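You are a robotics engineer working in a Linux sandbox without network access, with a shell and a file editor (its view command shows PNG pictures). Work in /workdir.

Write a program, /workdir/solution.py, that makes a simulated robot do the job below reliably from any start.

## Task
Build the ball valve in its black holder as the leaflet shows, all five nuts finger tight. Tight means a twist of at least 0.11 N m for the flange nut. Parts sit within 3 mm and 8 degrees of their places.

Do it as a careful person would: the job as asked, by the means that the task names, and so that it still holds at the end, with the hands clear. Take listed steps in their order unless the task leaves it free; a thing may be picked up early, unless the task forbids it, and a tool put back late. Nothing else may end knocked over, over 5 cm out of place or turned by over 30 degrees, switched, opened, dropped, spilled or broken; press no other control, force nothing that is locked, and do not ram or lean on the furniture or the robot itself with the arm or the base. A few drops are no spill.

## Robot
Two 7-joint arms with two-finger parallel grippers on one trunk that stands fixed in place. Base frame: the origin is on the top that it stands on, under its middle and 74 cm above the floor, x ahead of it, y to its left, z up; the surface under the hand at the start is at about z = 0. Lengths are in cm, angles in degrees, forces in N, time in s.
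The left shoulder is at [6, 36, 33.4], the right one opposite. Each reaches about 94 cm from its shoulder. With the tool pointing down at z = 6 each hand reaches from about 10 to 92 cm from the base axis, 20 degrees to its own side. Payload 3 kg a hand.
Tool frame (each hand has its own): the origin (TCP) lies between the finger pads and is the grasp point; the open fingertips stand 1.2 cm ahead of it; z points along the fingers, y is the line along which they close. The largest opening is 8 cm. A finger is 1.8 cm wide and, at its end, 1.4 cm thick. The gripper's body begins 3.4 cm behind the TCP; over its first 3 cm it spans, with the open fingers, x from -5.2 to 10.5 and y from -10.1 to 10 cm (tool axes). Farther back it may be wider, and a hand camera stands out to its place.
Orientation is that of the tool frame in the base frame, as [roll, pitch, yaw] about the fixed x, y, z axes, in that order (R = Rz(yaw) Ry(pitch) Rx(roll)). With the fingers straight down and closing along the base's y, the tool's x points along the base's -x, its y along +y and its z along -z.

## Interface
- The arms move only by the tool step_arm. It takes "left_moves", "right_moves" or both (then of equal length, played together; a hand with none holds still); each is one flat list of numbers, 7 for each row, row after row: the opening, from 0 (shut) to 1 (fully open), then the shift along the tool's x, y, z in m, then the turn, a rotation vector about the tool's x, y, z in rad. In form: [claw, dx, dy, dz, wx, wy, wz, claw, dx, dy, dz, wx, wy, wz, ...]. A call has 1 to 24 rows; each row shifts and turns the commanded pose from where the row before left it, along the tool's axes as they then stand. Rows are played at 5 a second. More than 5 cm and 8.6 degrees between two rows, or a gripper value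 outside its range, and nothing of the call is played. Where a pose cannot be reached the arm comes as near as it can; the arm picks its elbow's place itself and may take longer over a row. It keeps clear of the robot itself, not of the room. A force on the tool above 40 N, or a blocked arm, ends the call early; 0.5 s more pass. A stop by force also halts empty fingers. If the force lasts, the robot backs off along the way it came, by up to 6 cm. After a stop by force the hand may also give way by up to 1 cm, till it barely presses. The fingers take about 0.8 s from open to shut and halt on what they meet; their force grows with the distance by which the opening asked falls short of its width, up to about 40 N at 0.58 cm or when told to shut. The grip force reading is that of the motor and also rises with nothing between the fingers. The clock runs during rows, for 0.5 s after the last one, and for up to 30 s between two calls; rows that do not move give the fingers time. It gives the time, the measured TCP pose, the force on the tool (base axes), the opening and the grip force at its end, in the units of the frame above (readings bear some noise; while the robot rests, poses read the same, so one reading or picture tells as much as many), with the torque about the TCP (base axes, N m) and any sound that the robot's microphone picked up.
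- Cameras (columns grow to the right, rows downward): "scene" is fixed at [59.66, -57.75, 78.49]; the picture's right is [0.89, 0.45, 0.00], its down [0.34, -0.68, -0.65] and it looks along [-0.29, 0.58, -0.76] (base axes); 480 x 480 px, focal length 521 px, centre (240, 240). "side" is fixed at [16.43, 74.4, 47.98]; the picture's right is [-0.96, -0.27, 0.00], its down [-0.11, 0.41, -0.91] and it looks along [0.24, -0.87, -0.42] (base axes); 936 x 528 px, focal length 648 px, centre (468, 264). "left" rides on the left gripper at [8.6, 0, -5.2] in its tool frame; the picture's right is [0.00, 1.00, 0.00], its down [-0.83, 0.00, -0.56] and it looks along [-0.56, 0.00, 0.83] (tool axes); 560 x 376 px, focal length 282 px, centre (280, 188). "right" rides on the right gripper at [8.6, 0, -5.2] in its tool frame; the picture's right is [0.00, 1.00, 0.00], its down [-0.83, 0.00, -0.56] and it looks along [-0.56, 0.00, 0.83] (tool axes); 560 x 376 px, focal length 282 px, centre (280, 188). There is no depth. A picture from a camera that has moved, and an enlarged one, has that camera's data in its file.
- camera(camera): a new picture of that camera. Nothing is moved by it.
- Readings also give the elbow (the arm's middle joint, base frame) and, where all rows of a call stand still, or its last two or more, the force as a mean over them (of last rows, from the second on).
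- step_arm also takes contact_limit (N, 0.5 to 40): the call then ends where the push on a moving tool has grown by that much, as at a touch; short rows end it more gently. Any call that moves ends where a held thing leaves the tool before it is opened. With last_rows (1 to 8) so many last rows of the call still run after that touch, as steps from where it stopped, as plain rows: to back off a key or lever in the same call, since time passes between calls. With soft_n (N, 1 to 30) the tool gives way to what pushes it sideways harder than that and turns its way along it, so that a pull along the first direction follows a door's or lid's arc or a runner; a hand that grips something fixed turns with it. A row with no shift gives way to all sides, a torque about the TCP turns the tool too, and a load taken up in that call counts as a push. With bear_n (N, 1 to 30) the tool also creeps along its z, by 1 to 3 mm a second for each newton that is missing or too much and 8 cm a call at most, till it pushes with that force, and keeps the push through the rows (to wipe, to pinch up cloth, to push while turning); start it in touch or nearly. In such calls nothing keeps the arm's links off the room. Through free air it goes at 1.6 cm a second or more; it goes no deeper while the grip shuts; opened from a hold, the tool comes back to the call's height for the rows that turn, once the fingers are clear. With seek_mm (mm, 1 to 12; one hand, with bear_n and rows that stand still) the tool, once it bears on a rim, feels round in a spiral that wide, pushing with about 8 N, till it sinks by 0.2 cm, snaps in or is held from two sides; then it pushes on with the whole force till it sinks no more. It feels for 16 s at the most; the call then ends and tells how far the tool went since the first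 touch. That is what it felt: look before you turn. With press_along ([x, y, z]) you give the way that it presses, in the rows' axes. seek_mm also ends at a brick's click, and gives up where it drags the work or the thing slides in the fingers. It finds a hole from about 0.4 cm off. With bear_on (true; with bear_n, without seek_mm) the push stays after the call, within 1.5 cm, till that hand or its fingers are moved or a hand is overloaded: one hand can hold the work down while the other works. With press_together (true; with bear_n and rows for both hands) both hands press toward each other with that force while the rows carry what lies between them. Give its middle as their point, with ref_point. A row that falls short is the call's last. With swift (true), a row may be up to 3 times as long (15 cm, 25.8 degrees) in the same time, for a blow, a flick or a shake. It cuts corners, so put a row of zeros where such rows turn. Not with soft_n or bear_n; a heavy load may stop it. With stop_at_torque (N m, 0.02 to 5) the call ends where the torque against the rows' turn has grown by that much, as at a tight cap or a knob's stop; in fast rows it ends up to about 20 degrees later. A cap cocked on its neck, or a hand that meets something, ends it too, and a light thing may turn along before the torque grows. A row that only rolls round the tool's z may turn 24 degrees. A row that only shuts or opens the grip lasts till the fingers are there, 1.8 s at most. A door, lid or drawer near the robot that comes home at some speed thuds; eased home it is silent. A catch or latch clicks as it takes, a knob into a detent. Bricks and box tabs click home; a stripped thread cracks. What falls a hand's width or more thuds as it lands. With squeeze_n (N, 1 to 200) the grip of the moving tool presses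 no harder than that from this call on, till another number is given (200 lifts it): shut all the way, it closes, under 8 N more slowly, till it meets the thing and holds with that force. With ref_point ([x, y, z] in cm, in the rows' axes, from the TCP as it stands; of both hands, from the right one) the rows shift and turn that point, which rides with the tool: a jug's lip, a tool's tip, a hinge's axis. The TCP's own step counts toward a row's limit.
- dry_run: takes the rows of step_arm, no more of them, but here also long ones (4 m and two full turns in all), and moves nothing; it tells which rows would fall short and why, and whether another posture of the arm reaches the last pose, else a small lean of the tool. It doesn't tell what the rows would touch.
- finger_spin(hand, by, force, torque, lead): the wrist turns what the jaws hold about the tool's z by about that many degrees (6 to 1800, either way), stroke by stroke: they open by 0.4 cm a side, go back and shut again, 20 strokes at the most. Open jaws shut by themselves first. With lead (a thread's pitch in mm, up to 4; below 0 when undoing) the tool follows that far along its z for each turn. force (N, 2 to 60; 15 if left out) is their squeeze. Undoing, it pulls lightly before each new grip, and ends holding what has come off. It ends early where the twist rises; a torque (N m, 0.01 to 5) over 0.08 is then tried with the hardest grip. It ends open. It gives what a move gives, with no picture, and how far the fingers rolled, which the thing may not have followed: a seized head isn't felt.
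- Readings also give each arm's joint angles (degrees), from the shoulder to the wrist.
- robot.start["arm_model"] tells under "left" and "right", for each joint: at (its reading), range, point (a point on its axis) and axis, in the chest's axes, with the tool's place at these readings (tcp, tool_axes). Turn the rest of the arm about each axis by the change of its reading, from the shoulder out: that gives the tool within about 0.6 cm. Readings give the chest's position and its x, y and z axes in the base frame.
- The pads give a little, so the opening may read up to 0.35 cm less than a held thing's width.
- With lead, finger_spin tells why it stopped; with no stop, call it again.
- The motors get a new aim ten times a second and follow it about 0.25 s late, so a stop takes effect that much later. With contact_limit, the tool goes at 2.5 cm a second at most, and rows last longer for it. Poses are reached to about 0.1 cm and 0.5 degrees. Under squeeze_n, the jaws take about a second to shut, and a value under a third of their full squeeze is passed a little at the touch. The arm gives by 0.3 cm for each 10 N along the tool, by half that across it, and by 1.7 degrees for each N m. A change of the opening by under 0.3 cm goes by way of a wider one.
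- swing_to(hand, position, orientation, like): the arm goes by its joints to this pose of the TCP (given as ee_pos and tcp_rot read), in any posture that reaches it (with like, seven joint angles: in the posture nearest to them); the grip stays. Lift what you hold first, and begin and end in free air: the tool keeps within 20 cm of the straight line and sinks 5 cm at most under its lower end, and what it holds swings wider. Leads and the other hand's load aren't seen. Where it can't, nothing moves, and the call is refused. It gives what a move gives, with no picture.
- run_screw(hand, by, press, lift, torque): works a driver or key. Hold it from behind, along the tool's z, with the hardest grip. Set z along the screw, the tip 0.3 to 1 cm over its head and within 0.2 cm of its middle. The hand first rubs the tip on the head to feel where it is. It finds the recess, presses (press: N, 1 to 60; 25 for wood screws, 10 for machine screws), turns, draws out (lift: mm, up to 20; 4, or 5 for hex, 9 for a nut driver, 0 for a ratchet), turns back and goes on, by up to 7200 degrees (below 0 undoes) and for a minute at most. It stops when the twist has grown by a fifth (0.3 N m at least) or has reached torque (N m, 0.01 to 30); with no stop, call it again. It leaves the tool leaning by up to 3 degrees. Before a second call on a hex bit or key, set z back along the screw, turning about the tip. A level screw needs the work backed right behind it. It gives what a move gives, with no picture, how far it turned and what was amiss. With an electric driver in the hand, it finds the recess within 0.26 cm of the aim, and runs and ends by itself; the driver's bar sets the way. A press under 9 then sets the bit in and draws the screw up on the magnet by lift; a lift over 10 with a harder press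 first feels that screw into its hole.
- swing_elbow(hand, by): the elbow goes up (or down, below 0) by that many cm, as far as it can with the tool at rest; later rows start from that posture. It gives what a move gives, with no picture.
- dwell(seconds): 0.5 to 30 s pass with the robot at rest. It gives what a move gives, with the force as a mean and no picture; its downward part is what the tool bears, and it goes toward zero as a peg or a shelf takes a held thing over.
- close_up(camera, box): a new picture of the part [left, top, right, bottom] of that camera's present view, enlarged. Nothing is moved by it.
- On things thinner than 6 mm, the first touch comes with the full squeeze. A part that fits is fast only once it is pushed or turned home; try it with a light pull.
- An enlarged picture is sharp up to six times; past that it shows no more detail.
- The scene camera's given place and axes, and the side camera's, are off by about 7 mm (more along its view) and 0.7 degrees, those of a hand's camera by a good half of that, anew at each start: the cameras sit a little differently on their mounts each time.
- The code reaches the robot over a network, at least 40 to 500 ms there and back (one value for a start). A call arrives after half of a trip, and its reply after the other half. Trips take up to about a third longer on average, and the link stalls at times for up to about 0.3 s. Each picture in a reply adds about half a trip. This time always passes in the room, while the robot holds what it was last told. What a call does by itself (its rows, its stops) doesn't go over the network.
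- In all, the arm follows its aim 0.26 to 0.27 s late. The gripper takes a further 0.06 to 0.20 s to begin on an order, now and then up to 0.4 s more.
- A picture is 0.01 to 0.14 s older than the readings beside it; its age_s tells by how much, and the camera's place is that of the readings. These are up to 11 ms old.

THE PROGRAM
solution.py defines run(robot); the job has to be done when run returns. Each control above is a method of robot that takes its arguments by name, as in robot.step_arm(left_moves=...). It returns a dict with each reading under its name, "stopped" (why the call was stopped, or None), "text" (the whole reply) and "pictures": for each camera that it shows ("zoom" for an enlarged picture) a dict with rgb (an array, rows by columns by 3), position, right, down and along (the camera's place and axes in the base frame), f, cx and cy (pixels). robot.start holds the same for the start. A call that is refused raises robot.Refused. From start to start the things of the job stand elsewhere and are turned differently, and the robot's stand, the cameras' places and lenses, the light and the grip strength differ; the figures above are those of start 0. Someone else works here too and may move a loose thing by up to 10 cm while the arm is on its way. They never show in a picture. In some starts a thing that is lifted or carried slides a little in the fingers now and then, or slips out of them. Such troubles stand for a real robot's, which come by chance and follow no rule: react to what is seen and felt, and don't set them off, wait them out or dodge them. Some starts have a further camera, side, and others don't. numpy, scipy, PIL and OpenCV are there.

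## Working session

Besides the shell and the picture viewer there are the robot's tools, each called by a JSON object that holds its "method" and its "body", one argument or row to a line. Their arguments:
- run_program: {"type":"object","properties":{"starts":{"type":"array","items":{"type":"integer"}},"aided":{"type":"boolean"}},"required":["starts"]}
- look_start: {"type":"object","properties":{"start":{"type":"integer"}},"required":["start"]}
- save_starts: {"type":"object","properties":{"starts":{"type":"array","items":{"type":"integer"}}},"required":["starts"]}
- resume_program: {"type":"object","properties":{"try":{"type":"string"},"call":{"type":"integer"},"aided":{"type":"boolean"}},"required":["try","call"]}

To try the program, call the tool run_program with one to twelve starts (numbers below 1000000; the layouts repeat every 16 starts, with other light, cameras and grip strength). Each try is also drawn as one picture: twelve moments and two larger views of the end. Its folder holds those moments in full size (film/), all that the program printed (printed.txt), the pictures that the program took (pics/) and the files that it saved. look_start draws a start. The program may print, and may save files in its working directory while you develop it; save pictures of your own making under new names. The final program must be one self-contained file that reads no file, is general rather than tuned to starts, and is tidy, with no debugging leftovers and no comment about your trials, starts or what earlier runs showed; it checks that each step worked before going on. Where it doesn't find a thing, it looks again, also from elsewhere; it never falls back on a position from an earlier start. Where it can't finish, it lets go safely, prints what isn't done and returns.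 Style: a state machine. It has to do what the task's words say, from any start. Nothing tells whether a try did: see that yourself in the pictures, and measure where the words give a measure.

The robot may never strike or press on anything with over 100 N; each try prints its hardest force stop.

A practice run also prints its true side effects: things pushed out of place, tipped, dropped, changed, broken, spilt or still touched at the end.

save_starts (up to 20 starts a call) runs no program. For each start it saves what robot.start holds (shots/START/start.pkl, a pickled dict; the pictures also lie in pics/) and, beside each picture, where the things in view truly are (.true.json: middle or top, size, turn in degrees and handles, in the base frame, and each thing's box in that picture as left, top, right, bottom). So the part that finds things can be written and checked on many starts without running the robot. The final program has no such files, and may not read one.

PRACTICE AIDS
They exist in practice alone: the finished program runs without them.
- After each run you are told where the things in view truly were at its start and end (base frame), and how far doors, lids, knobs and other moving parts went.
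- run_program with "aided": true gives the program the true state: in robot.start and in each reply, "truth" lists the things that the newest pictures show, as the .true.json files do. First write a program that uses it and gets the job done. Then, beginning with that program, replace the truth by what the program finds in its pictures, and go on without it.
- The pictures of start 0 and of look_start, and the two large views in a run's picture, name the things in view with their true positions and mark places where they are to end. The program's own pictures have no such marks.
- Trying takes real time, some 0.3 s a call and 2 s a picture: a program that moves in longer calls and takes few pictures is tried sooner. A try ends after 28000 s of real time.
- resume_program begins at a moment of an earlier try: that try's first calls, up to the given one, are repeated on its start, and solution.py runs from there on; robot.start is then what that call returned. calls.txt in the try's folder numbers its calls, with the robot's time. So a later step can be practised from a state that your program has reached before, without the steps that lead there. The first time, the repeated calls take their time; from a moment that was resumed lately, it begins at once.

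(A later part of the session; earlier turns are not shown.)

View /workdir/v/m_scene_0.png

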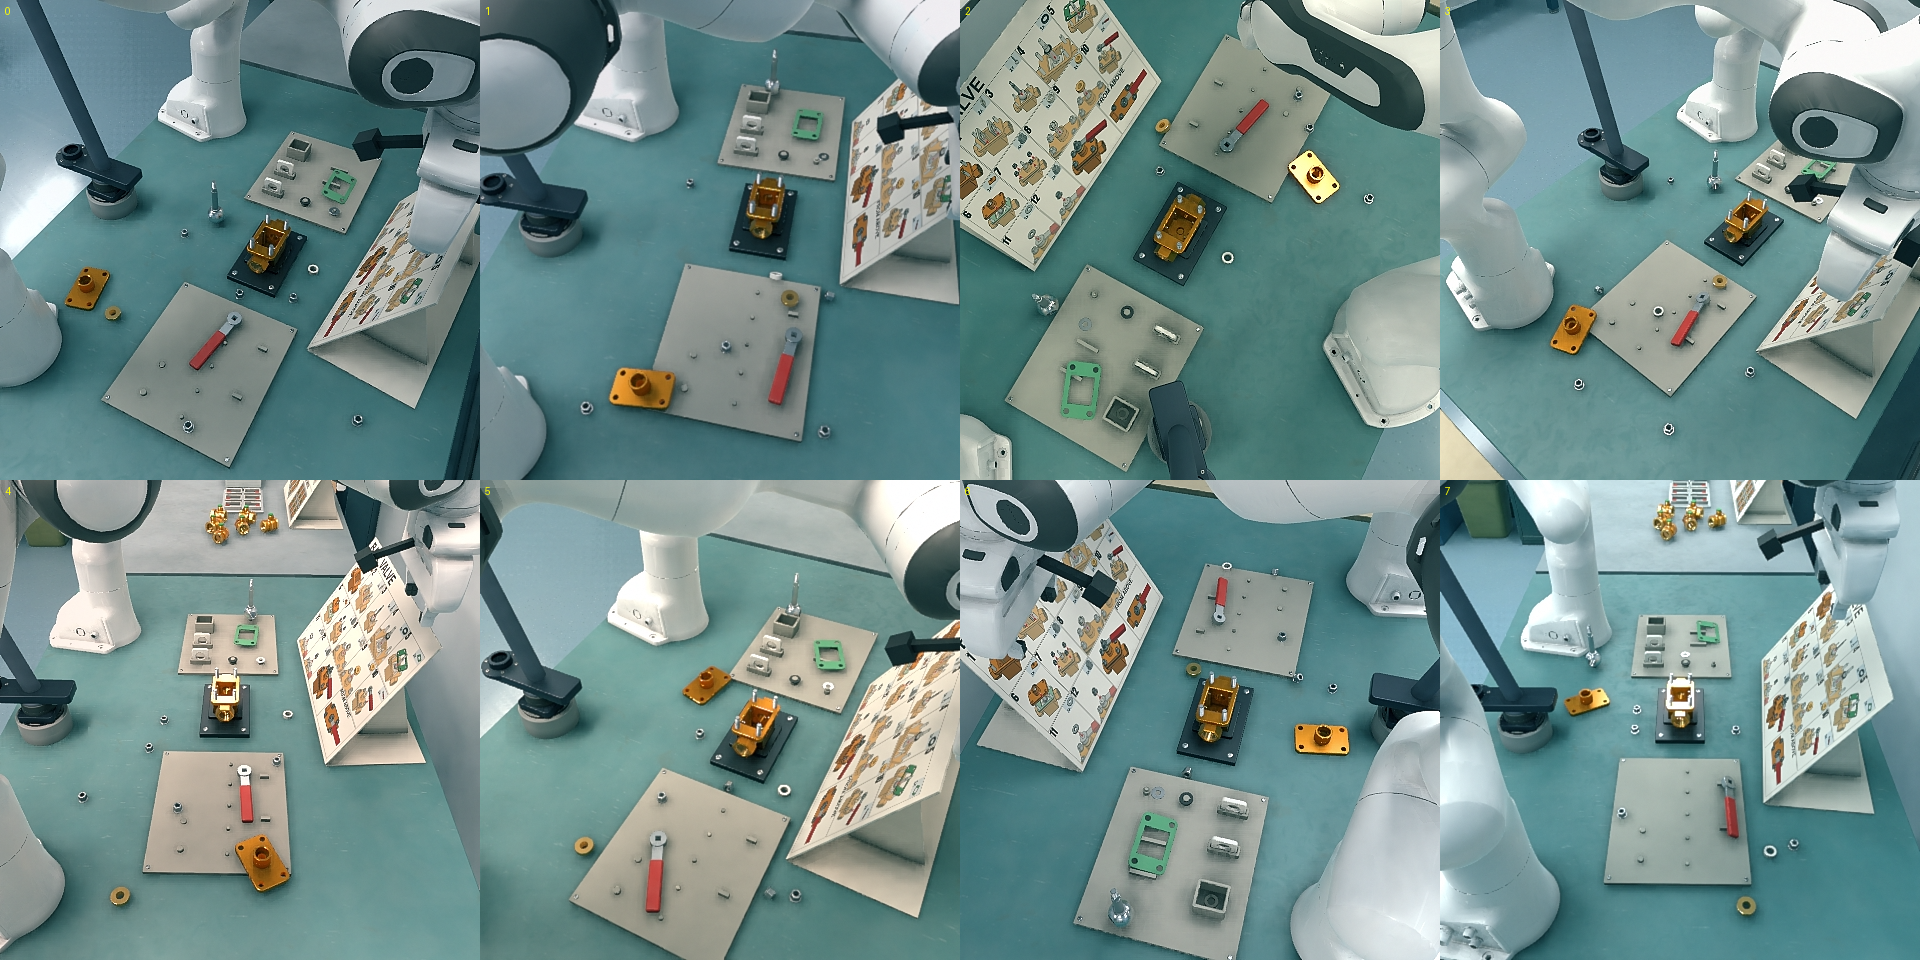

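View /workdir/v/m_scene_8.png

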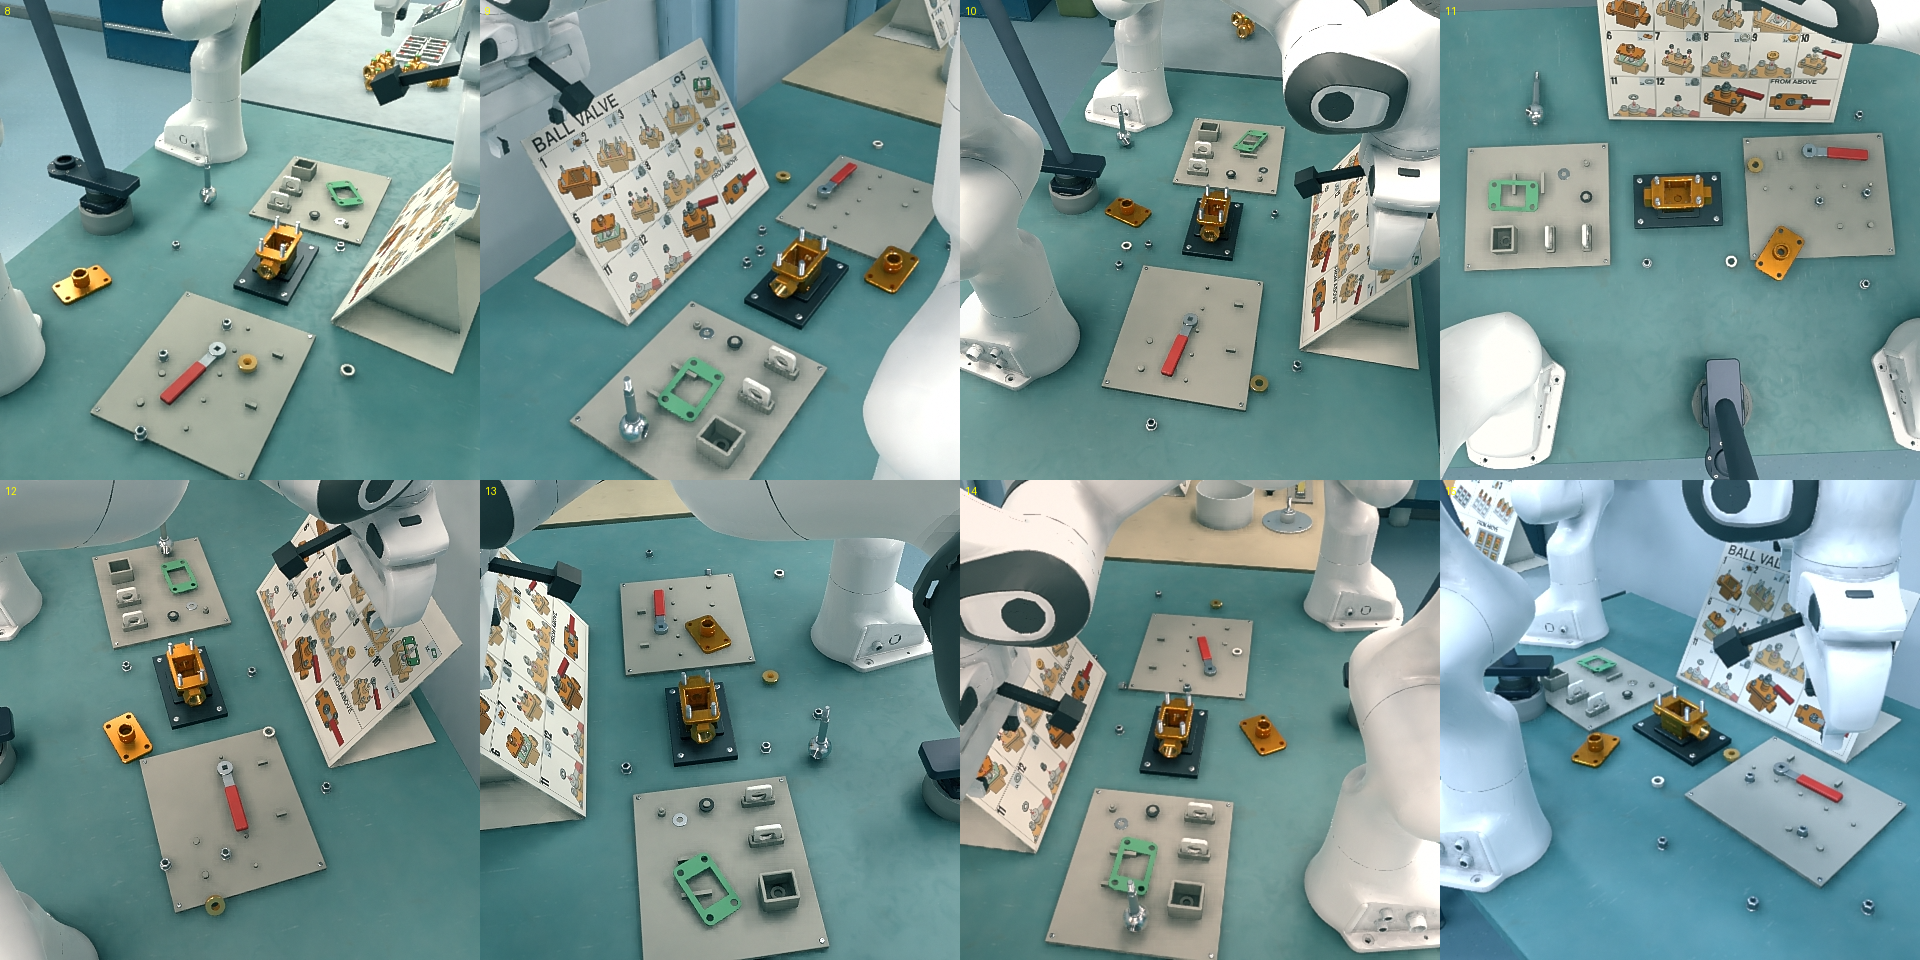

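```bash
cd /workdir; cat > dev/lib0.py <<'E'
import numpy as np, json, pickle
from scipy.spatial.transform import Rotation as Rot
from PIL import Image
def rpy(a): return Rot.from_euler('xyz',a,degrees=True).as_matrix()
def Rz(d): return Rot.from_euler('z',d,degrees=True).as_matrix()
def Ry(d): return Rot.from_euler('y',d,degrees=True).as_matrix()
def Rx(d): return Rot.from_euler('x',d,degrees=True).as_matrix()
DOWN=np.diag([-1.,1,-1])
def down(yaw): return Rz(yaw)@DOWN
class B:
    def __init__(s,robot):
        s.r=robot; s.last=robot.start; s.claw={'left':1.,'right':1.}
    def pose(s,h): return np.array(s.last[h+'_ee_pos']),rpy(s.last[h+'_tcp_rot'])
    def rows(s,h,p,R,claw,step=4.5,astep=8,p0=None,R0=None):
        if p0 is None: p0,R0=s.pose(h)
        p=np.array(p,float)
        rv=Rot.from_matrix(R0.T@R).as_rotvec()
        n=max(1,int(np.ceil(max(np.linalg.norm(p-p0)/step,np.degrees(np.linalg.norm(rv))/astep))))
        out=[];Rc=R0
        for i in range(n):
            out.append([claw,*(Rc.T@(p-p0)/n/100),*(rv/n)]); Rc=Rc@Rot.from_rotvec(rv/n).as_matrix()
        return out
    def go(s,h,p,R,claw=None,step=4.5,astep=8,**kw):
        if claw is not None: s.claw[h]=claw
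        rows=s.rows(h,p,R,s.claw[h],step,astep)
        for i in range(0,len(rows),24):
            s.last=s.r.step_arm(**{h+'_moves':[float(x) for r in rows[i:i+24] for x in r]},**kw)
            if s.last['stopped']: print('STOP',s.last['stopped']); break
        return s.last
E
cat > dev/e1.py <<'E'
def run(robot):
    b=B(robot)
    print([x for x in dir(robot) if not x.startswith('_')])
    r=robot.close_up(camera='side',box=[80,120,410,450]); print(r['text']); print(r.keys())
    r=robot.close_up(camera='side',box=[400,270,540,400])
    # leaflet by left cam
    b.go('left',[35,20,34],down(0))
    R=Ry(-85)@down(0)
    print(robot.dry_run(left_moves=[x for r in b.rows('left',[35,8,25],Ry(-65)@down(0),1) for x in r])['text'])
    b.go('right',[45,-35,36],down(0))
    r=b.go('left',[36,8,27],Ry(-70)@down(0)); print(r['text']); print(r['pictures'].keys())
    r=robot.camera(camera='left'); print(r['text'])
    for box in ([140,60,290,220],[270,60,420,220],[140,180,290,340],[270,180,420,340]):
        robot.close_up(camera='left',box=box)
E
cat dev/lib0.py dev/e1.py > solution.py
```

```text
(no output)
```

{"method": "run_program", "body": {
  "starts": [0],
  "aided": true
}}

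```text
start 0: the program ran to its end; ended at 8 s after 11 calls; force stops 0; side effects: none; picture: runs/002_start0/film.png
truly, at the start (base frame, cm): valve seat middle [29.5, 17.5, 2.7], turned -90.0 degrees; valve seat middle [29.5, 24.0, 2.7], turned -90.0 degrees; valve ball middle [22.2, 5.1, 5.8], turned 38.0 degrees; thrust washer middle [37.0, 17.5, 1.8], turned -90.0 degrees; bonnet gasket middle [41.9, 25.3, 1.5], turned -91.0 degrees; valve bonnet middle [9.1, -20.8, 1.6], turned -77.0 degrees; packing ring middle [45.0, 2.1, 0.4], turned -151.0 degrees; gland bush middle [16.8, -23.5, 0.6], turned -166.0 degrees; valve lever middle [36.1, -20.2, 1.6], turned -101.0 degrees; steel washer middle [43.5, 17.5, 1.7], turned -90.0 degrees; flange nut middle [18.3, -0.9, 0.6], turned -80.0 degrees; flange nut middle [35.0, -9.3, 0.6], turned 123.0 degrees; flange nut middle [62.0, -22.3, 0.6], turned -164.0 degrees; flange nut middle [44.1, -5.6, 0.6], turned -36.0 degrees; flange nut middle [39.2, -35.1, 1.4], turned -19.0 degrees; leaflet middle [62.1, 5.6, 13.3], turned -96.0 degrees
truly, at the end (base frame, cm): valve seat middle [29.5, 17.5, 2.7], turned -90.0 degrees; valve seat middle [29.5, 24.0, 2.7], turned -90.0 degrees; valve ball middle [22.2, 5.1, 5.8], turned 38.0 degrees; thrust washer middle [37.0, 17.5, 1.8], turned -90.0 degrees; bonnet gasket middle [41.9, 25.3, 1.5], turned -91.0 degrees; valve bonnet middle [9.1, -20.8, 1.6], turned -77.0 degrees; packing ring middle [45.0, 2.1, 0.4], turned -151.0 degrees; gland bush middle [16.8, -23.5, 0.6], turned -166.0 degrees; valve lever middle [36.1, -20.2, 1.6], turned -101.0 degrees; steel washer middle [43.5, 17.5, 1.7], turned -90.0 degrees; flange nut middle [18.3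, -0.9, 0.6], turned -80.0 degrees; flange nut middle [35.0, -9.3, 0.6], turned 123.0 degrees; flange nut middle [62.0, -22.3, 0.6], turned -164.0 degrees; flange nut middle [44.1, -5.6, 0.6], turned -36.0 degrees; flange nut middle [39.2, -35.1, 1.4], turned -19.0 degrees; ball valve housing middle [36.0, 1.0, 5.0], turned -90.0 degrees
['Refused', 'start']
1.60 times; it has an f, cx and cy of its own
dict_keys(['stopped', 'text', '1.60 times; it has an f, cx and cy of its own', 'truth', 'pictures'])
every row is in reach
time: 7.1
left_ee_pos: [35.96, 7.94, 27.14]
left_tcp_rot: [-179.8, 70.1, -179.7]
left_contact_force: [0.9, -0.5, -0.2]
left_wrist_torque: [-0.01, 0.0, -0.03]
left_opening: 7.99
left_grasp_force: 0.1
left_joint angles: [-12.8, -68.5, 94.5, 171.5, 31.3, -3.9, 58.6]
left_elbow: [-21.24, 21.19, 44.83]
right_ee_pos: [45.15, -35.02, 36.03]
right_tcp_rot: [180.0, 0.0, 180.0]
right_contact_force: [0.7, -0.4, -0.1]
right_wrist_torque: [-0.02, 0.01, -0.01]
right_opening: 8.0
right_grasp_force: 0.0
right_joint angles: [9.1, -29.1, -6.8, 143.2, -3.6, 65.7, 4.6]
right_elbow: [-1.99, -38.11, 65.12]
left joints allow a turn about the tool's z of: [130.0, -100.0]
chest position: [0.01, 0.0, 33.4]
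chest axes: [[1.0, 0.0, 0.0], [0.0, 1.0, 0.0], [0.0, 0.0, 1.0]]
dict_keys([])
taken
```

```bash
cd /workdir; ls -R runs/002_start0; cat runs/002_start0/calls.txt | cut -c1-300; cat runs/002_start0/pics/*zoom*.json | head -c 1000
```

```text
runs/002_start0:
calls.txt
film
film.png
pics
printed.txt
solution.py

runs/002_start0/film:
00_0s.png
01_0s.png
02_0s.png
03_7s.png
04_7s.png
05_7s.png
06_7s.png
07_7s.png
08_7s.png
09_8s.png
10_8s.png
11_8s.png

runs/002_start0/pics:
000_left.json
000_left.png
000_right.json
000_right.png
000_scene.json
000_scene.png
000_side.json
000_side.png
001_zoom.json
001_zoom.png
002_zoom.json
002_zoom.png
008_left.json
008_left.png
009_zoom.json
009_zoom.png
010_zoom.json
010_zoom.png
011_zoom.json
011_zoom.png
012_zoom.json
012_zoom.png
1 0.1 s close_up
2 0.2 s close_up
3 1.8 s step_arm
4 1.9 s dry_run
5 4.7 s step_arm
6 7.1 s step_arm
7 7.2 s camera
8 7.4 s close_up
9 7.5 s close_up
10 7.7 s close_up
11 7.9 s close_up
{"position": [16.43, 74.4, 47.98], "right": [-0.9642, -0.2653, 0.0], "down": [-0.1119, 0.4069, -0.9066], "along": [0.2405, -0.8741, -0.422], "f": 1037.6, "cx": 748.8, "cy": 230.4, "age_s": 0.042}{"position": [16.43, 74.4, 47.98], "right": [-0.9642, -0.2653, 0.0], "down": [-0.1119, 0.4069, -0.9066], "along": [0.2405, -0.8741, -0.422], "f": 2634.0, "cx": 459.9, "cy": -24.4, "age_s": 0.025}{"position": [28.18, 7.99, 20.71], "right": [-0.0004, 1.0, -0.0011], "down": [-0.2442, 0.001, 0.9697], "along": [0.9697, 0.0007, 0.2442], "f": 663.7, "cx": 432.8, "cy": 300.8, "age_s": 0.015}{"position": [28.18, 7.99, 20.7], "right": [0.0001, 1.0, -0.0009], "down": [-0.2438, 0.001, 0.9698], "along": [0.9698, 0.0001, 0.2438], "f": 663.7, "cx": 127.2, "cy": 300.8, "age_s": 0.018}{"position": [28.18, 7.99, 20.71], "right": [0.0003, 1.0, -0.0009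], "down": [-0.2436, 0.001, 0.9698], "along": [0.9698, -0.0001, 0.2436], "f": 663.7, "cx": 432.8, "cy": 18.8, "age_s": 0.034}{"position": [28.18, 7.99, 20.71], "righ
```

View /workdir/runs/002_start0/pics/008_left.png

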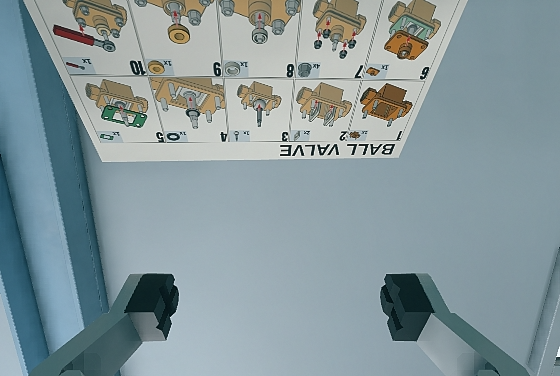

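View /workdir/runs/002_start0/pics/002_zoom.png

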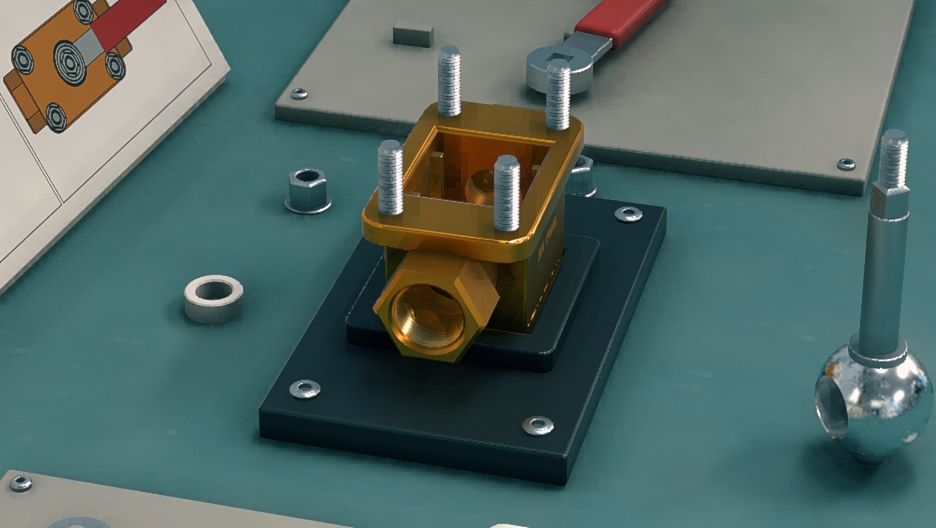

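```bash
cd /workdir; cat > dev/e1.py <<'E'
def snap(robot,name,cam,box=None):
    r=robot.camera(camera=cam) if box is None else robot.close_up(camera=cam,box=[int(x) for x in box])
    p=list(r['pictures'].values())[0]
    pickle.dump(p,open(name+'.pkl','wb')); Image.fromarray(p['rgb']).save(name+'.png')
    return p,r
def proj(p,X):
    d=np.array(X,float)-p['position']
    return np.array([d@p['right'],d@p['down']])/(d@p['along'])*p['f']+[p['cx'],p['cy']]
def zoom_at(robot,name,cam,p,X,w):
    u=proj(p,X); h=w*376/560
    x0=np.clip(u[0]-w/2,0,560-w); y0=np.clip(u[1]-h/2,0,376-h)
    return snap(robot,name,cam,[x0,y0,x0+w,y0+h])
CAM=np.array([8.6,0,-5.2]); AL=np.array([-0.5627,0,0.8267])
def look(b,h,X,R,dist):
    c=np.array(X)-R@AL*dist
    return b.go(h,c-R@CAM,R)
def run(robot):
    b=B(robot)
    b.go('right',[40,-38,36],down(0))
    look(b,'left',[62,5.6,13],Rz(-6)@Ry(-20)@down(0),28)
    p,r=snap(robot,'leaf','left'); print(r['truth'])
    for i,box in enumerate(([60,30,290,190],[270,30,500,190],[60,170,290,330],[270,170,500,330])):
        snap(robot,'leaf%d'%i,'left',box)
    for n,X,R,d,w in [('hous_top',[36,1,5],Ry(34)@down(0),22,190),('hous_a',[36,1,5],down(0),22,190),('hous_b',[36,1,5],down(-70),22,190),
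        ('seats',[29.5,21,3],down(0),20,190),('seats_b',[29.5,21,3],down(-60),20,190),('wash',[40,17.5,1.6],down(0),18,160),('gasket',[41.9,25.3,1.6],down(0),18,200),
        ('ball',[22.2,5.1,5.8],Ry(-15)@down(-52),24,240)]:
        P,_=b.pose('left')
        r=look(b,'left',X,R,d); print(n,r['left_ee_pos'])
        p,r=snap(robot,n,'left'); zoom_at(robot,n+'_z','left',p,X,w)
        if n=='hous_top': print(r['truth'])
    b.go('left',[35,35,30],down(0))
    for n,X,R,d,w in [('lever',[36.1,-20.2,1.6],down(0),18,240),('bonnet',[9.1,-20.8,1.6],down(110),18,200),('bush',[16.8,-23.5,.6],down(110),16,100),('nut',[35,-9.3,.6],down(40),16,100)]:
        P,_=b.pose('right')
        r=look(b,'right',X,R,d); print(n,r['right_ee_pos'])
        p,r=snap(robot,n,'right'); zoom_at(robot,n+'_z','right',p,X,w)
E
cat dev/lib0.py dev/e1.py > solution.py
```

```text
(no output)
```

{"method": "run_program", "body": {
  "starts": [0],
  "aided": true
}}

```text
start 0: the program ran to its end; ended at 41 s after 44 calls; force stops 0; side effects: none; picture: runs/003_start0/film.png
truly, at the start (base frame, cm): valve seat middle [29.5, 17.5, 2.7], turned -90.0 degrees; valve seat middle [29.5, 24.0, 2.7], turned -90.0 degrees; valve ball middle [22.2, 5.1, 5.8], turned 38.0 degrees; thrust washer middle [37.0, 17.5, 1.8], turned -90.0 degrees; bonnet gasket middle [41.9, 25.3, 1.5], turned -91.0 degrees; valve bonnet middle [9.1, -20.8, 1.6], turned -77.0 degrees; packing ring middle [45.0, 2.1, 0.4], turned -151.0 degrees; gland bush middle [16.8, -23.5, 0.6], turned -166.0 degrees; valve lever middle [36.1, -20.2, 1.6], turned -101.0 degrees; steel washer middle [43.5, 17.5, 1.7], turned -90.0 degrees; flange nut middle [18.3, -0.9, 0.6], turned -80.0 degrees; flange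 nut middle [35.0, -9.3, 0.6], turned 123.0 degrees; flange nut middle [62.0, -22.3, 0.6], turned -164.0 degrees; flange nut middle [44.1, -5.6, 0.6], turned -36.0 degrees; flange nut middle [39.2, -35.1, 1.4], turned -19.0 degrees; leaflet middle [62.1, 5.6, 13.3], turned -96.0 degrees
truly, at the end (base frame, cm): valve seat middle [29.5, 17.5, 2.7], turned -90.0 degrees; valve seat middle [29.5, 24.0, 2.7], turned -90.0 degrees; valve ball middle [22.2, 5.1, 5.8], turned 38.0 degrees; thrust washer middle [37.0, 17.5, 1.8], turned -90.0 degrees; bonnet gasket middle [41.9, 25.3, 1.5], turned -91.0 degrees; valve bonnet middle [9.1, -20.8, 1.6], turned -77.0 degrees; packing ring middle [45.0, 2.1, 0.4], turned -151.0 degrees; gland bush middle [16.8, -23.5, 0.6], turned -166.0 degrees; valve lever middle [36.1, -20.2, 1.6], turned -101.0 degrees; steel washer middle [43.5, 17.5, 1.7], turned -90.0 degrees; flange nut middle [18.3, -0.9, 0.6], turned -80.0 degrees; flange nut middle [35.0, -9.3, 0.6], turned 123.0 degrees; flange nut middle [62.0, -22.3, 0.6], turned -164.0 degrees; flange nut middle [44.1, -5.6, 0.6], turned -36.0 degrees; flange nut middle [39.2, -35.1, 1.4], turned -19.0 degrees; ball valve housing middle [36.0, 1.0, 5.0], turned -90.0 degrees
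42.0, 19.3, 26.5], 'yaw': -96.0, 'tilt': 0, 'foot_top_z': [0.0, 26.5]}]
hous_top [40.04, 1.02, 17.87]
[{'name': 'valve seat', 'centre': [29.5, 17.5, 2.7], 'size': [0.6, 3.8, 3.8], 'yaw': -90.0, 'tilt': 0, 'foot_top_z': [0.8, 4.6]}, {'name': 'valve seat', 'centre': [29.5, 24.0, 2.7], 'size': [0.6, 3.8, 3.8], 'yaw': -90.0, 'tilt': 0, 'foot_top_z': [0.8, 4.6]}, {'name': 'valve ball', 'centre': [22.2, 5.1, 5.8], 'size': [3.0, 3.6, 11.6], 'yaw': 38.0, 'tilt': 0, 'foot_top_z': [0.0, 11.6]}, {'name': 'thrust washer', 'centre': [37.0, 17.5, 1.8], 'size': [2.2, 2.2, 0.3], 'yaw': -90.0, 'tilt': 0, 'foot_top_z': [1.6, 1.9]}, {'name': 'bonnet gasket', 'centre': [41.9, 25.3, 1.5], 'size': [9.0, 5.6, 0.2], 'yaw': -91.0, 'tilt': 11, 'foot_top_z': [0.8, 2.1]}, {'name': 'valve bonnet', 'centre': [9.1, -20.8, 1.6], 'size': [9.0, 5.6, 3.1], 'yaw': -77.0, 'tilt': 0, 'foot_top_z': [0.0, 3.1]}, {'name': 'packing ring', 'centre': [45.0, 2.1, 0.4], 'size': [2.0, 2.0, 0.8], 'yaw': -151.0, 'tilt': 0, 'foot_top_z': [0.0, 0.8]}, {'name': 'gland bush', 'centre': [16.8, -23.5, 0.6], 'size': [2.8, 2.8, 1.3], 'yaw': -166.0, 'tilt': 0, 'foot_top_z': [0.0, 1.3]}, {'name': 'valve lever', 'centre': [36.1, -20.2, 1.6], 'size': [12.5, 2.6, 1.0], 'yaw': -101.0, 'tilt': 3, 'foot_top_z': [0.8, 2.4]}, {'name': 'steel washer', 'centre': [43.5, 17.5, 1.7], 'size': [2.2, 2.2, 0.2], 'yaw': -90.0, 'tilt': 0, 'foot_top_z': [1.6, 1.8]}, {'name': 'flange nut', 'centre': [18.3, -0.9, 0.6], 'size': [1.7, 1.7, 1.2], 'yaw': -80.0, 'tilt': 0, 'foot_top_z': [0.0, 1.2]}, {'name': 'flange nut', 'centre': [35.0, -9.3, 0.6], 'size': [1.7, 1.7, 1.2], 'yaw': 123.0, 'tilt': 0, 'foot_top_z': [0.0, 1.2]}, {'name': 'flange nut', 'centre': [62.0, -22.3, 0.6], 'size': [1.7, 1.7, 1.2], 'yaw': -164.0, 'tilt': 0, 'foot_top_z': [0.0, 1.2]},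 {'name': 'flange nut', 'centre': [44.1, -5.6, 0.6], 'size': [1.7, 1.7, 1.2], 'yaw': -36.0, 'tilt': 0, 'foot_top_z': [0.0, 1.2]}, {'name': 'flange nut', 'centre': [39.2, -35.1, 1.4], 'size': [1.7, 1.7, 1.2], 'yaw': -19.0, 'tilt': 0, 'foot_top_z': [0.8, 2.0]}, {'name': 'ball valve housing', 'centre': [36.0, 1.0, 5.0], 'size': [11.8, 5.6, 7.5], 'yaw': -90.0, 'tilt': 0, 'foot_top_z': [1.2, 8.7]}]
hous_a [32.26, 1.02, 17.9]
hous_b [34.76, 4.59, 17.96]
seats [26.88, 20.9, 14.54]
seats_b [27.82, 22.33, 14.4]
wash [30.4, 21.14, 13.56]
gasket [40.42, 25.33, 11.29]
ball [15.44, 9.05, 19.27]
lever [34.61, -20.24, 11.33]
bonnet [26.85, -20.73, 11.23]
bush [26.7, -20.7, 11.12]
nut [30.1, -15.95, 10.17]
```

```bash
cd /workdir; ls runs/003_start0; grep -v "^\[" runs/003_start0/printed.txt | cut -c1-300; cat > dev/tile.py <<'E'
import sys
from PIL import Image, ImageDraw
import os
def tile(out,files,cols,rot=False,scale=1,lab=True):
    ims=[Image.open(f).convert('RGB') if isinstance(f,str) else Image.fromarray(f) for f in files]
    if rot: ims=[i.rotate(180) for i in ims]
    if scale!=1: ims=[i.resize((int(i.width*scale),int(i.height*scale)),Image.LANCZOS) for i in ims]
    w=max(i.width for i in ims);h=max(i.height for i in ims)
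    M=Image.new('RGB',(w*cols,h*((len(ims)+cols-1)//cols)))
    for k,i in enumerate(ims):
        if lab and isinstance(files[k],str): ImageDraw.Draw(i).text((3,3),os.path.basename(files[k]),fill=(255,0,255))
        M.paste(i,((k%cols)*w,(k//cols)*h))
    M.save(out)
if __name__=='__main__':
    a=sys.argv[1:]; rot='-r' in a; a=[x for x in a if x!='-r']
    sc=[float(x[2:]) for x in a if x.startswith('-s')]; a=[x for x in a if not x.startswith('-s')]
    tile(a[0],a[2:],int(a[1]),rot,sc[0] if sc else 1)
E
R=runs/003_start0; python3 dev/tile.py v/a.png 2 -r -s1.6 $R/leaf3.png $R/leaf2.png $R/leaf1.png $R/leaf0.png
```

```text
ball.pkl
ball.png
ball_z.pkl
ball_z.png
bonnet.pkl
bonnet.png
bonnet_z.pkl
bonnet_z.png
bush.pkl
bush.png
bush_z.pkl
bush_z.png
calls.txt
film
film.png
gasket.pkl
gasket.png
gasket_z.pkl
gasket_z.png
hous_a.pkl
hous_a.png
hous_a_z.pkl
hous_a_z.png
hous_b.pkl
hous_b.png
hous_b_z.pkl
hous_b_z.png
hous_top.pkl
hous_top.png
hous_top_z.pkl
hous_top_z.png
leaf.pkl
leaf.png
leaf0.pkl
leaf0.png
leaf1.pkl
leaf1.png
leaf2.pkl
leaf2.png
leaf3.pkl
leaf3.png
lever.pkl
lever.png
lever_z.pkl
lever_z.png
nut.pkl
nut.png
nut_z.pkl
nut_z.png
pics
printed.txt
seats.pkl
seats.png
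seats_b.pkl
seats_b.png
seats_b_z.pkl
seats_b_z.png
seats_z.pkl
seats_z.png
solution.py
wash.pkl
wash.png
wash_z.pkl
wash_z.png
hous_top [40.04, 1.02, 17.87]
hous_a [32.26, 1.02, 17.9]
hous_b [34.76, 4.59, 17.96]
seats [26.88, 20.9, 14.54]
seats_b [27.82, 22.33, 14.4]
wash [30.4, 21.14, 13.56]
gasket [40.42, 25.33, 11.29]
ball [15.44, 9.05, 19.27]
lever [34.61, -20.24, 11.33]
bonnet [26.85, -20.73, 11.23]
bush [26.7, -20.7, 11.12]
nut [30.1, -15.95, 10.17]
```

View /workdir/v/a.png

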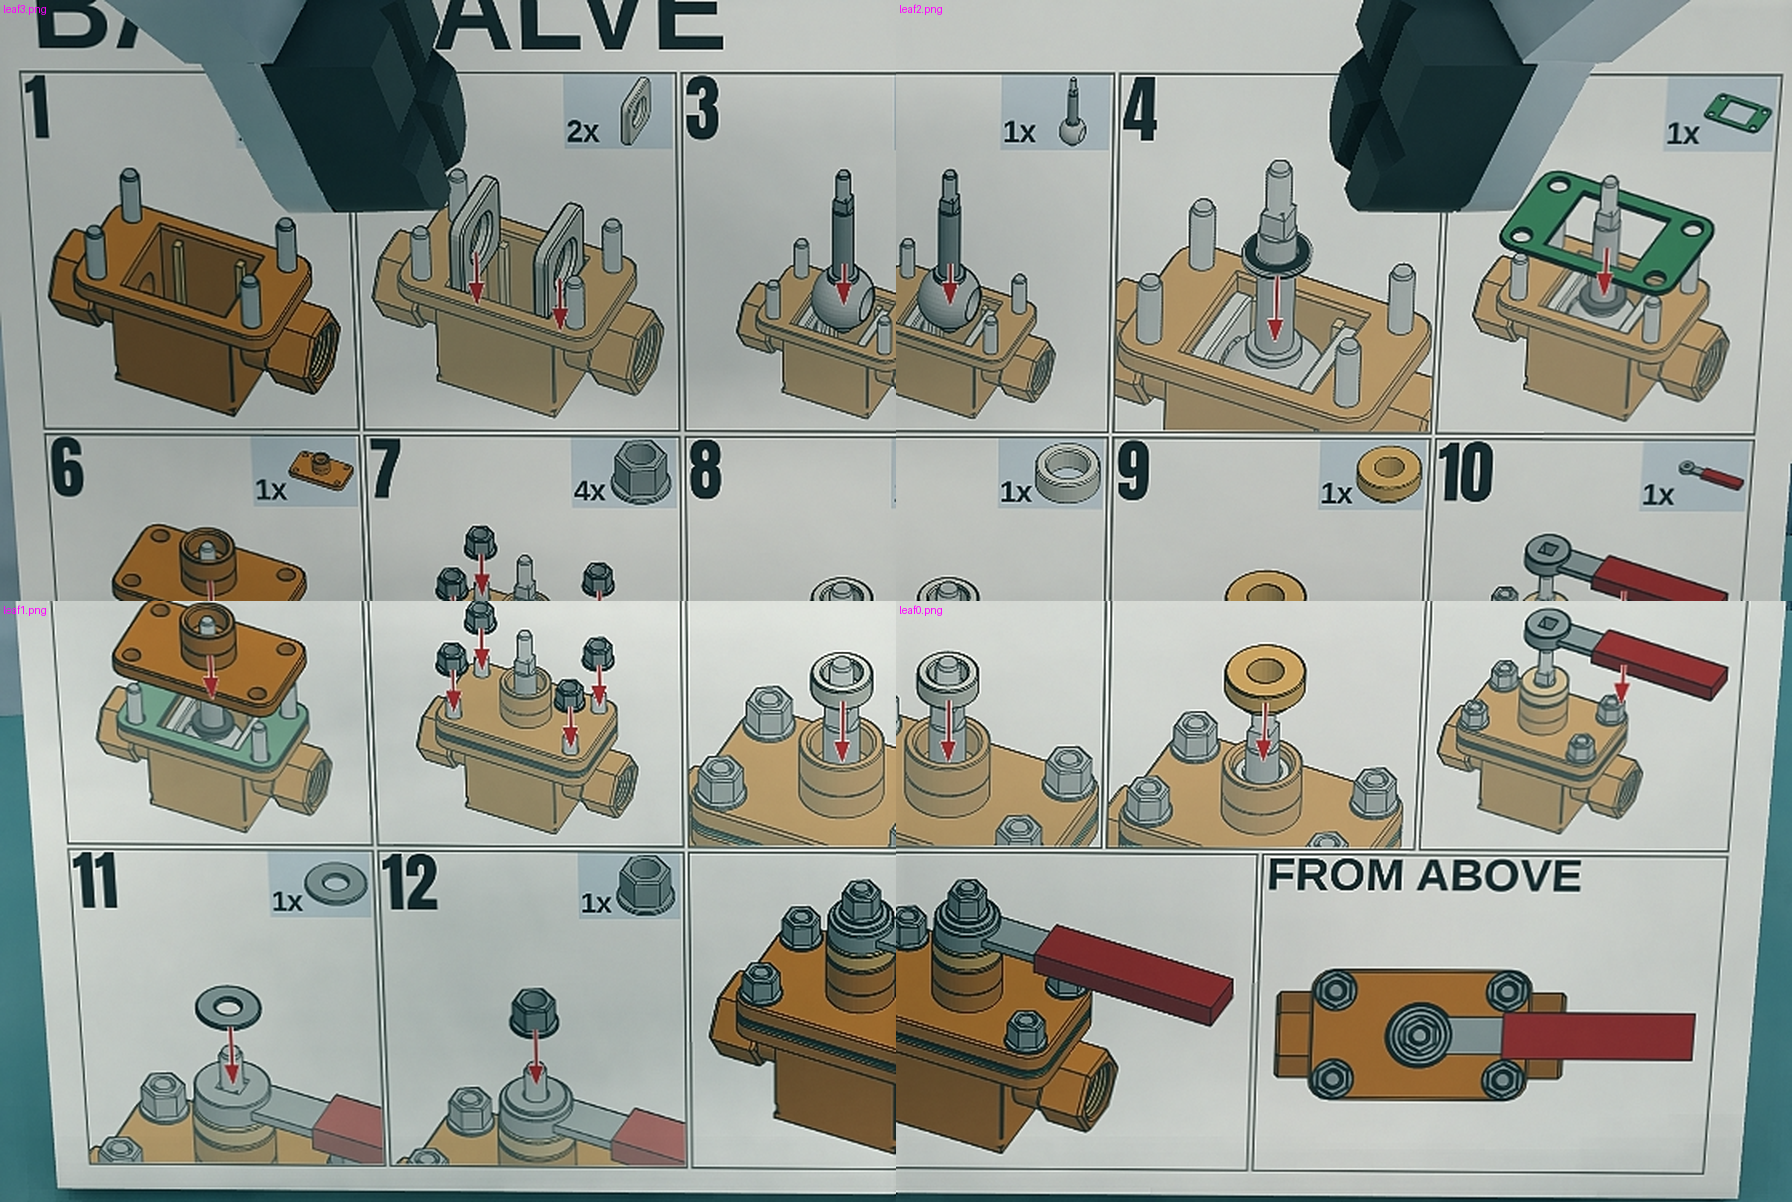

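```bash
cd /workdir; R=runs/003_start0; python3 dev/tile.py v/a.png 3 -r $R/hous_top_z.png $R/hous_a_z.png $R/hous_b_z.png $R/seats_z.png $R/seats_b_z.png $R/wash_z.png $R/gasket_z.png $R/ball_z.png $R/lever_z.png
```

```text
(no output)
```

View /workdir/v/a.png

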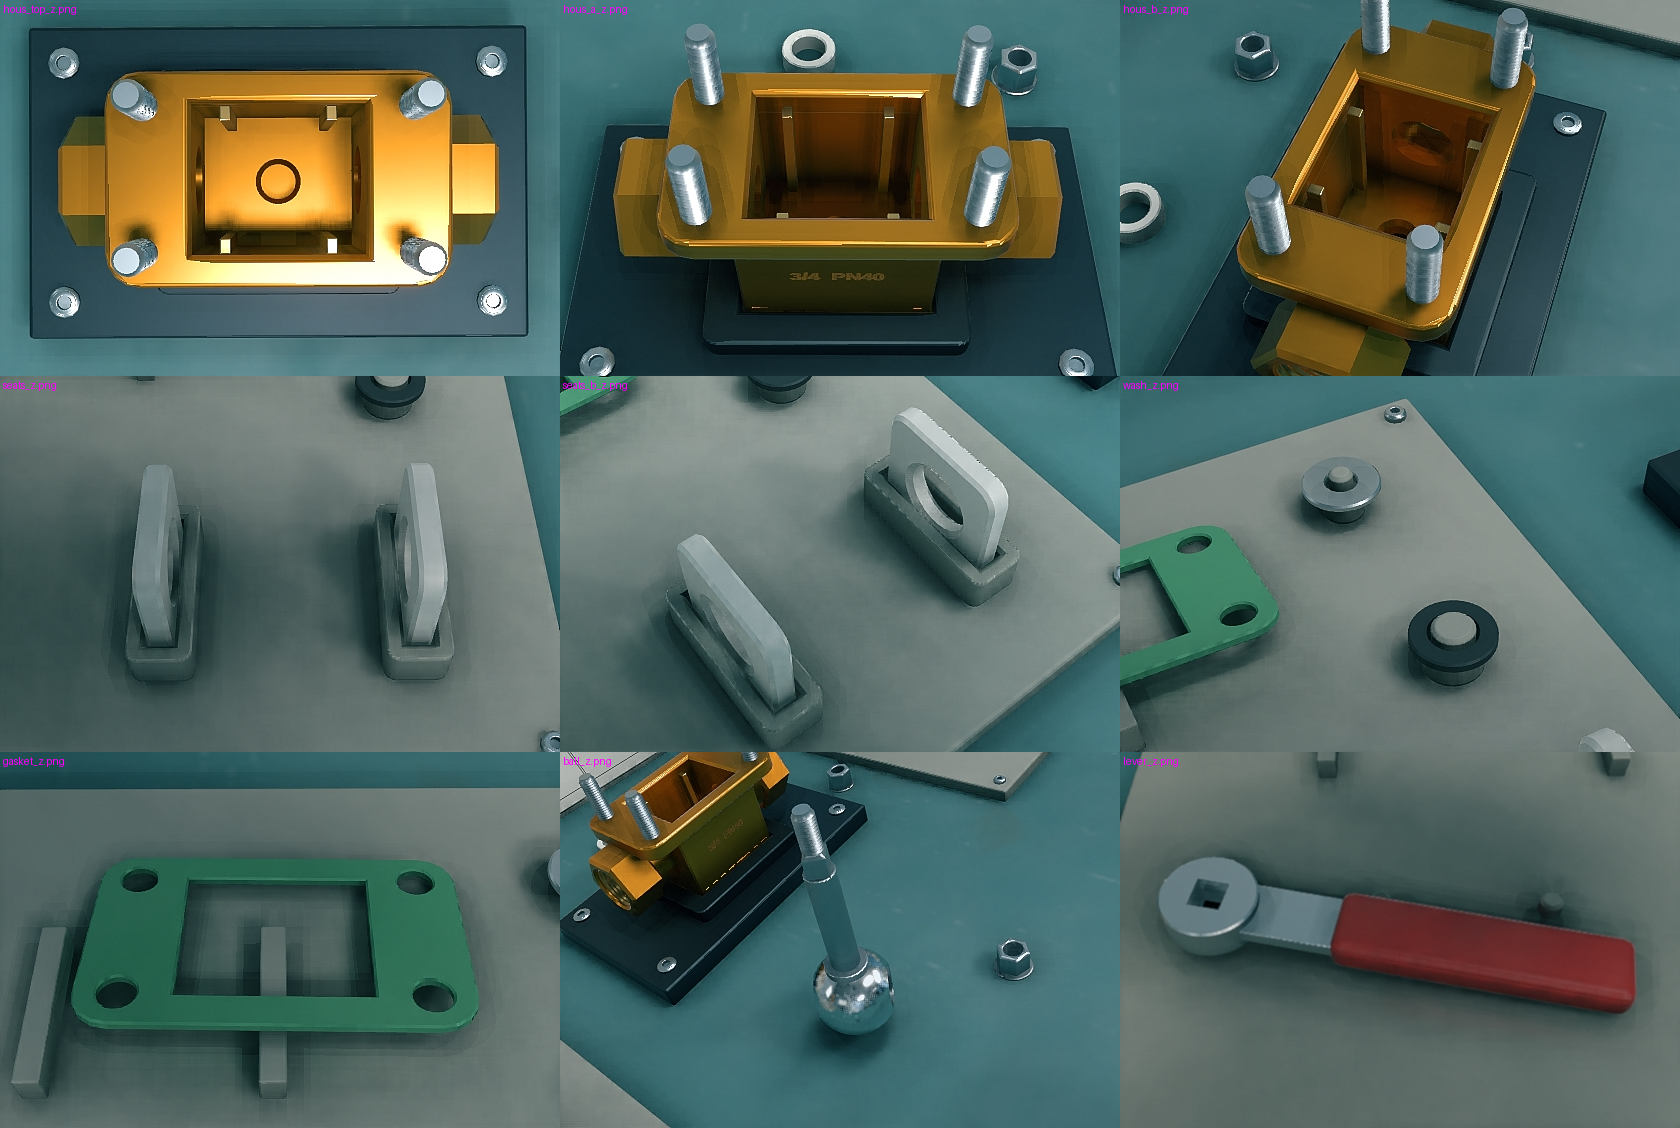

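```bash
cd /workdir
cat > dev/common0.py <<'E'
def snap(robot,name,cam,box=None,b=None):
    r=robot.camera(camera=cam) if box is None else robot.close_up(camera=cam,box=[int(x) for x in box])
    p=list(r['pictures'].values())[0]
    if b is not None: p['state']={k:v for k,v in b.last.items() if k not in('pictures','text','truth')}
    p['truth']=r.get('truth')
    pickle.dump(p,open(name+'.pkl','wb')); Image.fromarray(p['rgb']).save(name+'.png')
    return p,r
def proj(p,X):
    d=np.array(X,float)-p['position']
    return np.array([d@p['right'],d@p['down']])/(d@p['along'])*p['f']+[p['cx'],p['cy']]
CAM=np.array([8.6,0,-5.2]); AL=np.array([-0.5627,0,0.8267]); DN=np.array([-0.8267,0,-0.5627])
def nomcam(b,h):
    P,R=b.pose(h); f=b.r.start['pictures'][h]['f']
    return dict(position=P+R@CAM,right=R[:,1],down=R@DN,along=R@AL,f=f,cx=280,cy=188)
def zoom(b,name,h,X,size):
    p=nomcam(b,h); u=proj(p,X); w=min(560,size*p['f']/((np.array(X)-p['position'])@p['along'])); hh=w*376/560
    x0=np.clip(u[0]-w/2,0,560-w); y0=np.clip(u[1]-hh/2,0,376-hh)
    return snap(b.r,name,h,[x0,y0,x0+w,y0+hh],b)
def look(b,h,X,R,dist,off=(0,0)):
    c=np.array(X)-R@(AL+DN*off[1]+np.array([0,off[0],0]))*dist
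    return b.go(h,c-R@CAM,R)
E
cat > dev/e1.py <<'E'
def run(robot):
    b=B(robot)
    X=[36,1,4]
    b.go('right',[40,-42,36],down(0))
    for h,s in (('left',-1),('right',1)):
        views=[(Ry(34)@down(0),24,(0,0)),(down(0),24,(0,0)),(Rz(s*80)@Ry(20)@down(0),24,(0,0)),(Rz(s*140)@Ry(25)@down(0),26,(0,0)),(Rz(s*60)@Ry(30)@down(0),24,(.5,0)),(Ry(30)@down(0),34,(-.4,-.3)),(Rz(-s*70)@Ry(25)@down(0),24,(0,0)),(Rz(-s*20)@Rx(20)@Ry(20)@down(0),24,(0,0))]
        for i,(R,d,off) in enumerate(views):
            r=look(b,h,X,R,d,off); r=b.last=robot.dwell(seconds=.5); print(h,i,r[h+'_ee_pos'],r[h+'_tcp_rot'],r[h+'_joint angles'],[l for l in r['text'].split('\n') if ':' not in l or 'allow' in l])
            zoom(b,'c_%s%d'%(h,i),h,[36,1,2],21)
        if h=='left':
            b.go(h,[36,30,30],down(0))
            snap(robot,'fing_open',h,[60,240,260,376],b)
            b.go(h,[36,40,30],down(0),claw=.25)
            snap(robot,'fing_25',h,[180,240,380,376],b)
            b.go(h,[36,40,30],down(0),claw=1)
    b.go('right',[36,-25,25],down(0))
    for n,X,R,d,w in [('bush',[16.8,-23.5,.6],Rz(-100)@down(0),24,8),('nut',[35,-9.3,.6],down(40),16,6)]:
        r=look(b,'right',X,R,d); print(r['text'])
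        zoom(b,n,'right',X,w)
    b.go('right',[36,-40,30],down(0))
    for n,X,R,d,w in [('bonnet',[9.1,-20.8,1.6],Rz(-120)@Ry(-10)@down(0),24,14),('bush2',[16.8,-23.5,.6],Rz(-100)@Ry(-25)@down(0),24,8)]:
        b.go('left',[25,0,28],R)
        r=look(b,'left',X,R,d); print(r['text'])
        zoom(b,n,'left',X,w)
E
cat dev/lib0.py dev/common0.py dev/e1.py > solution.py
```

```text
(no output)
```

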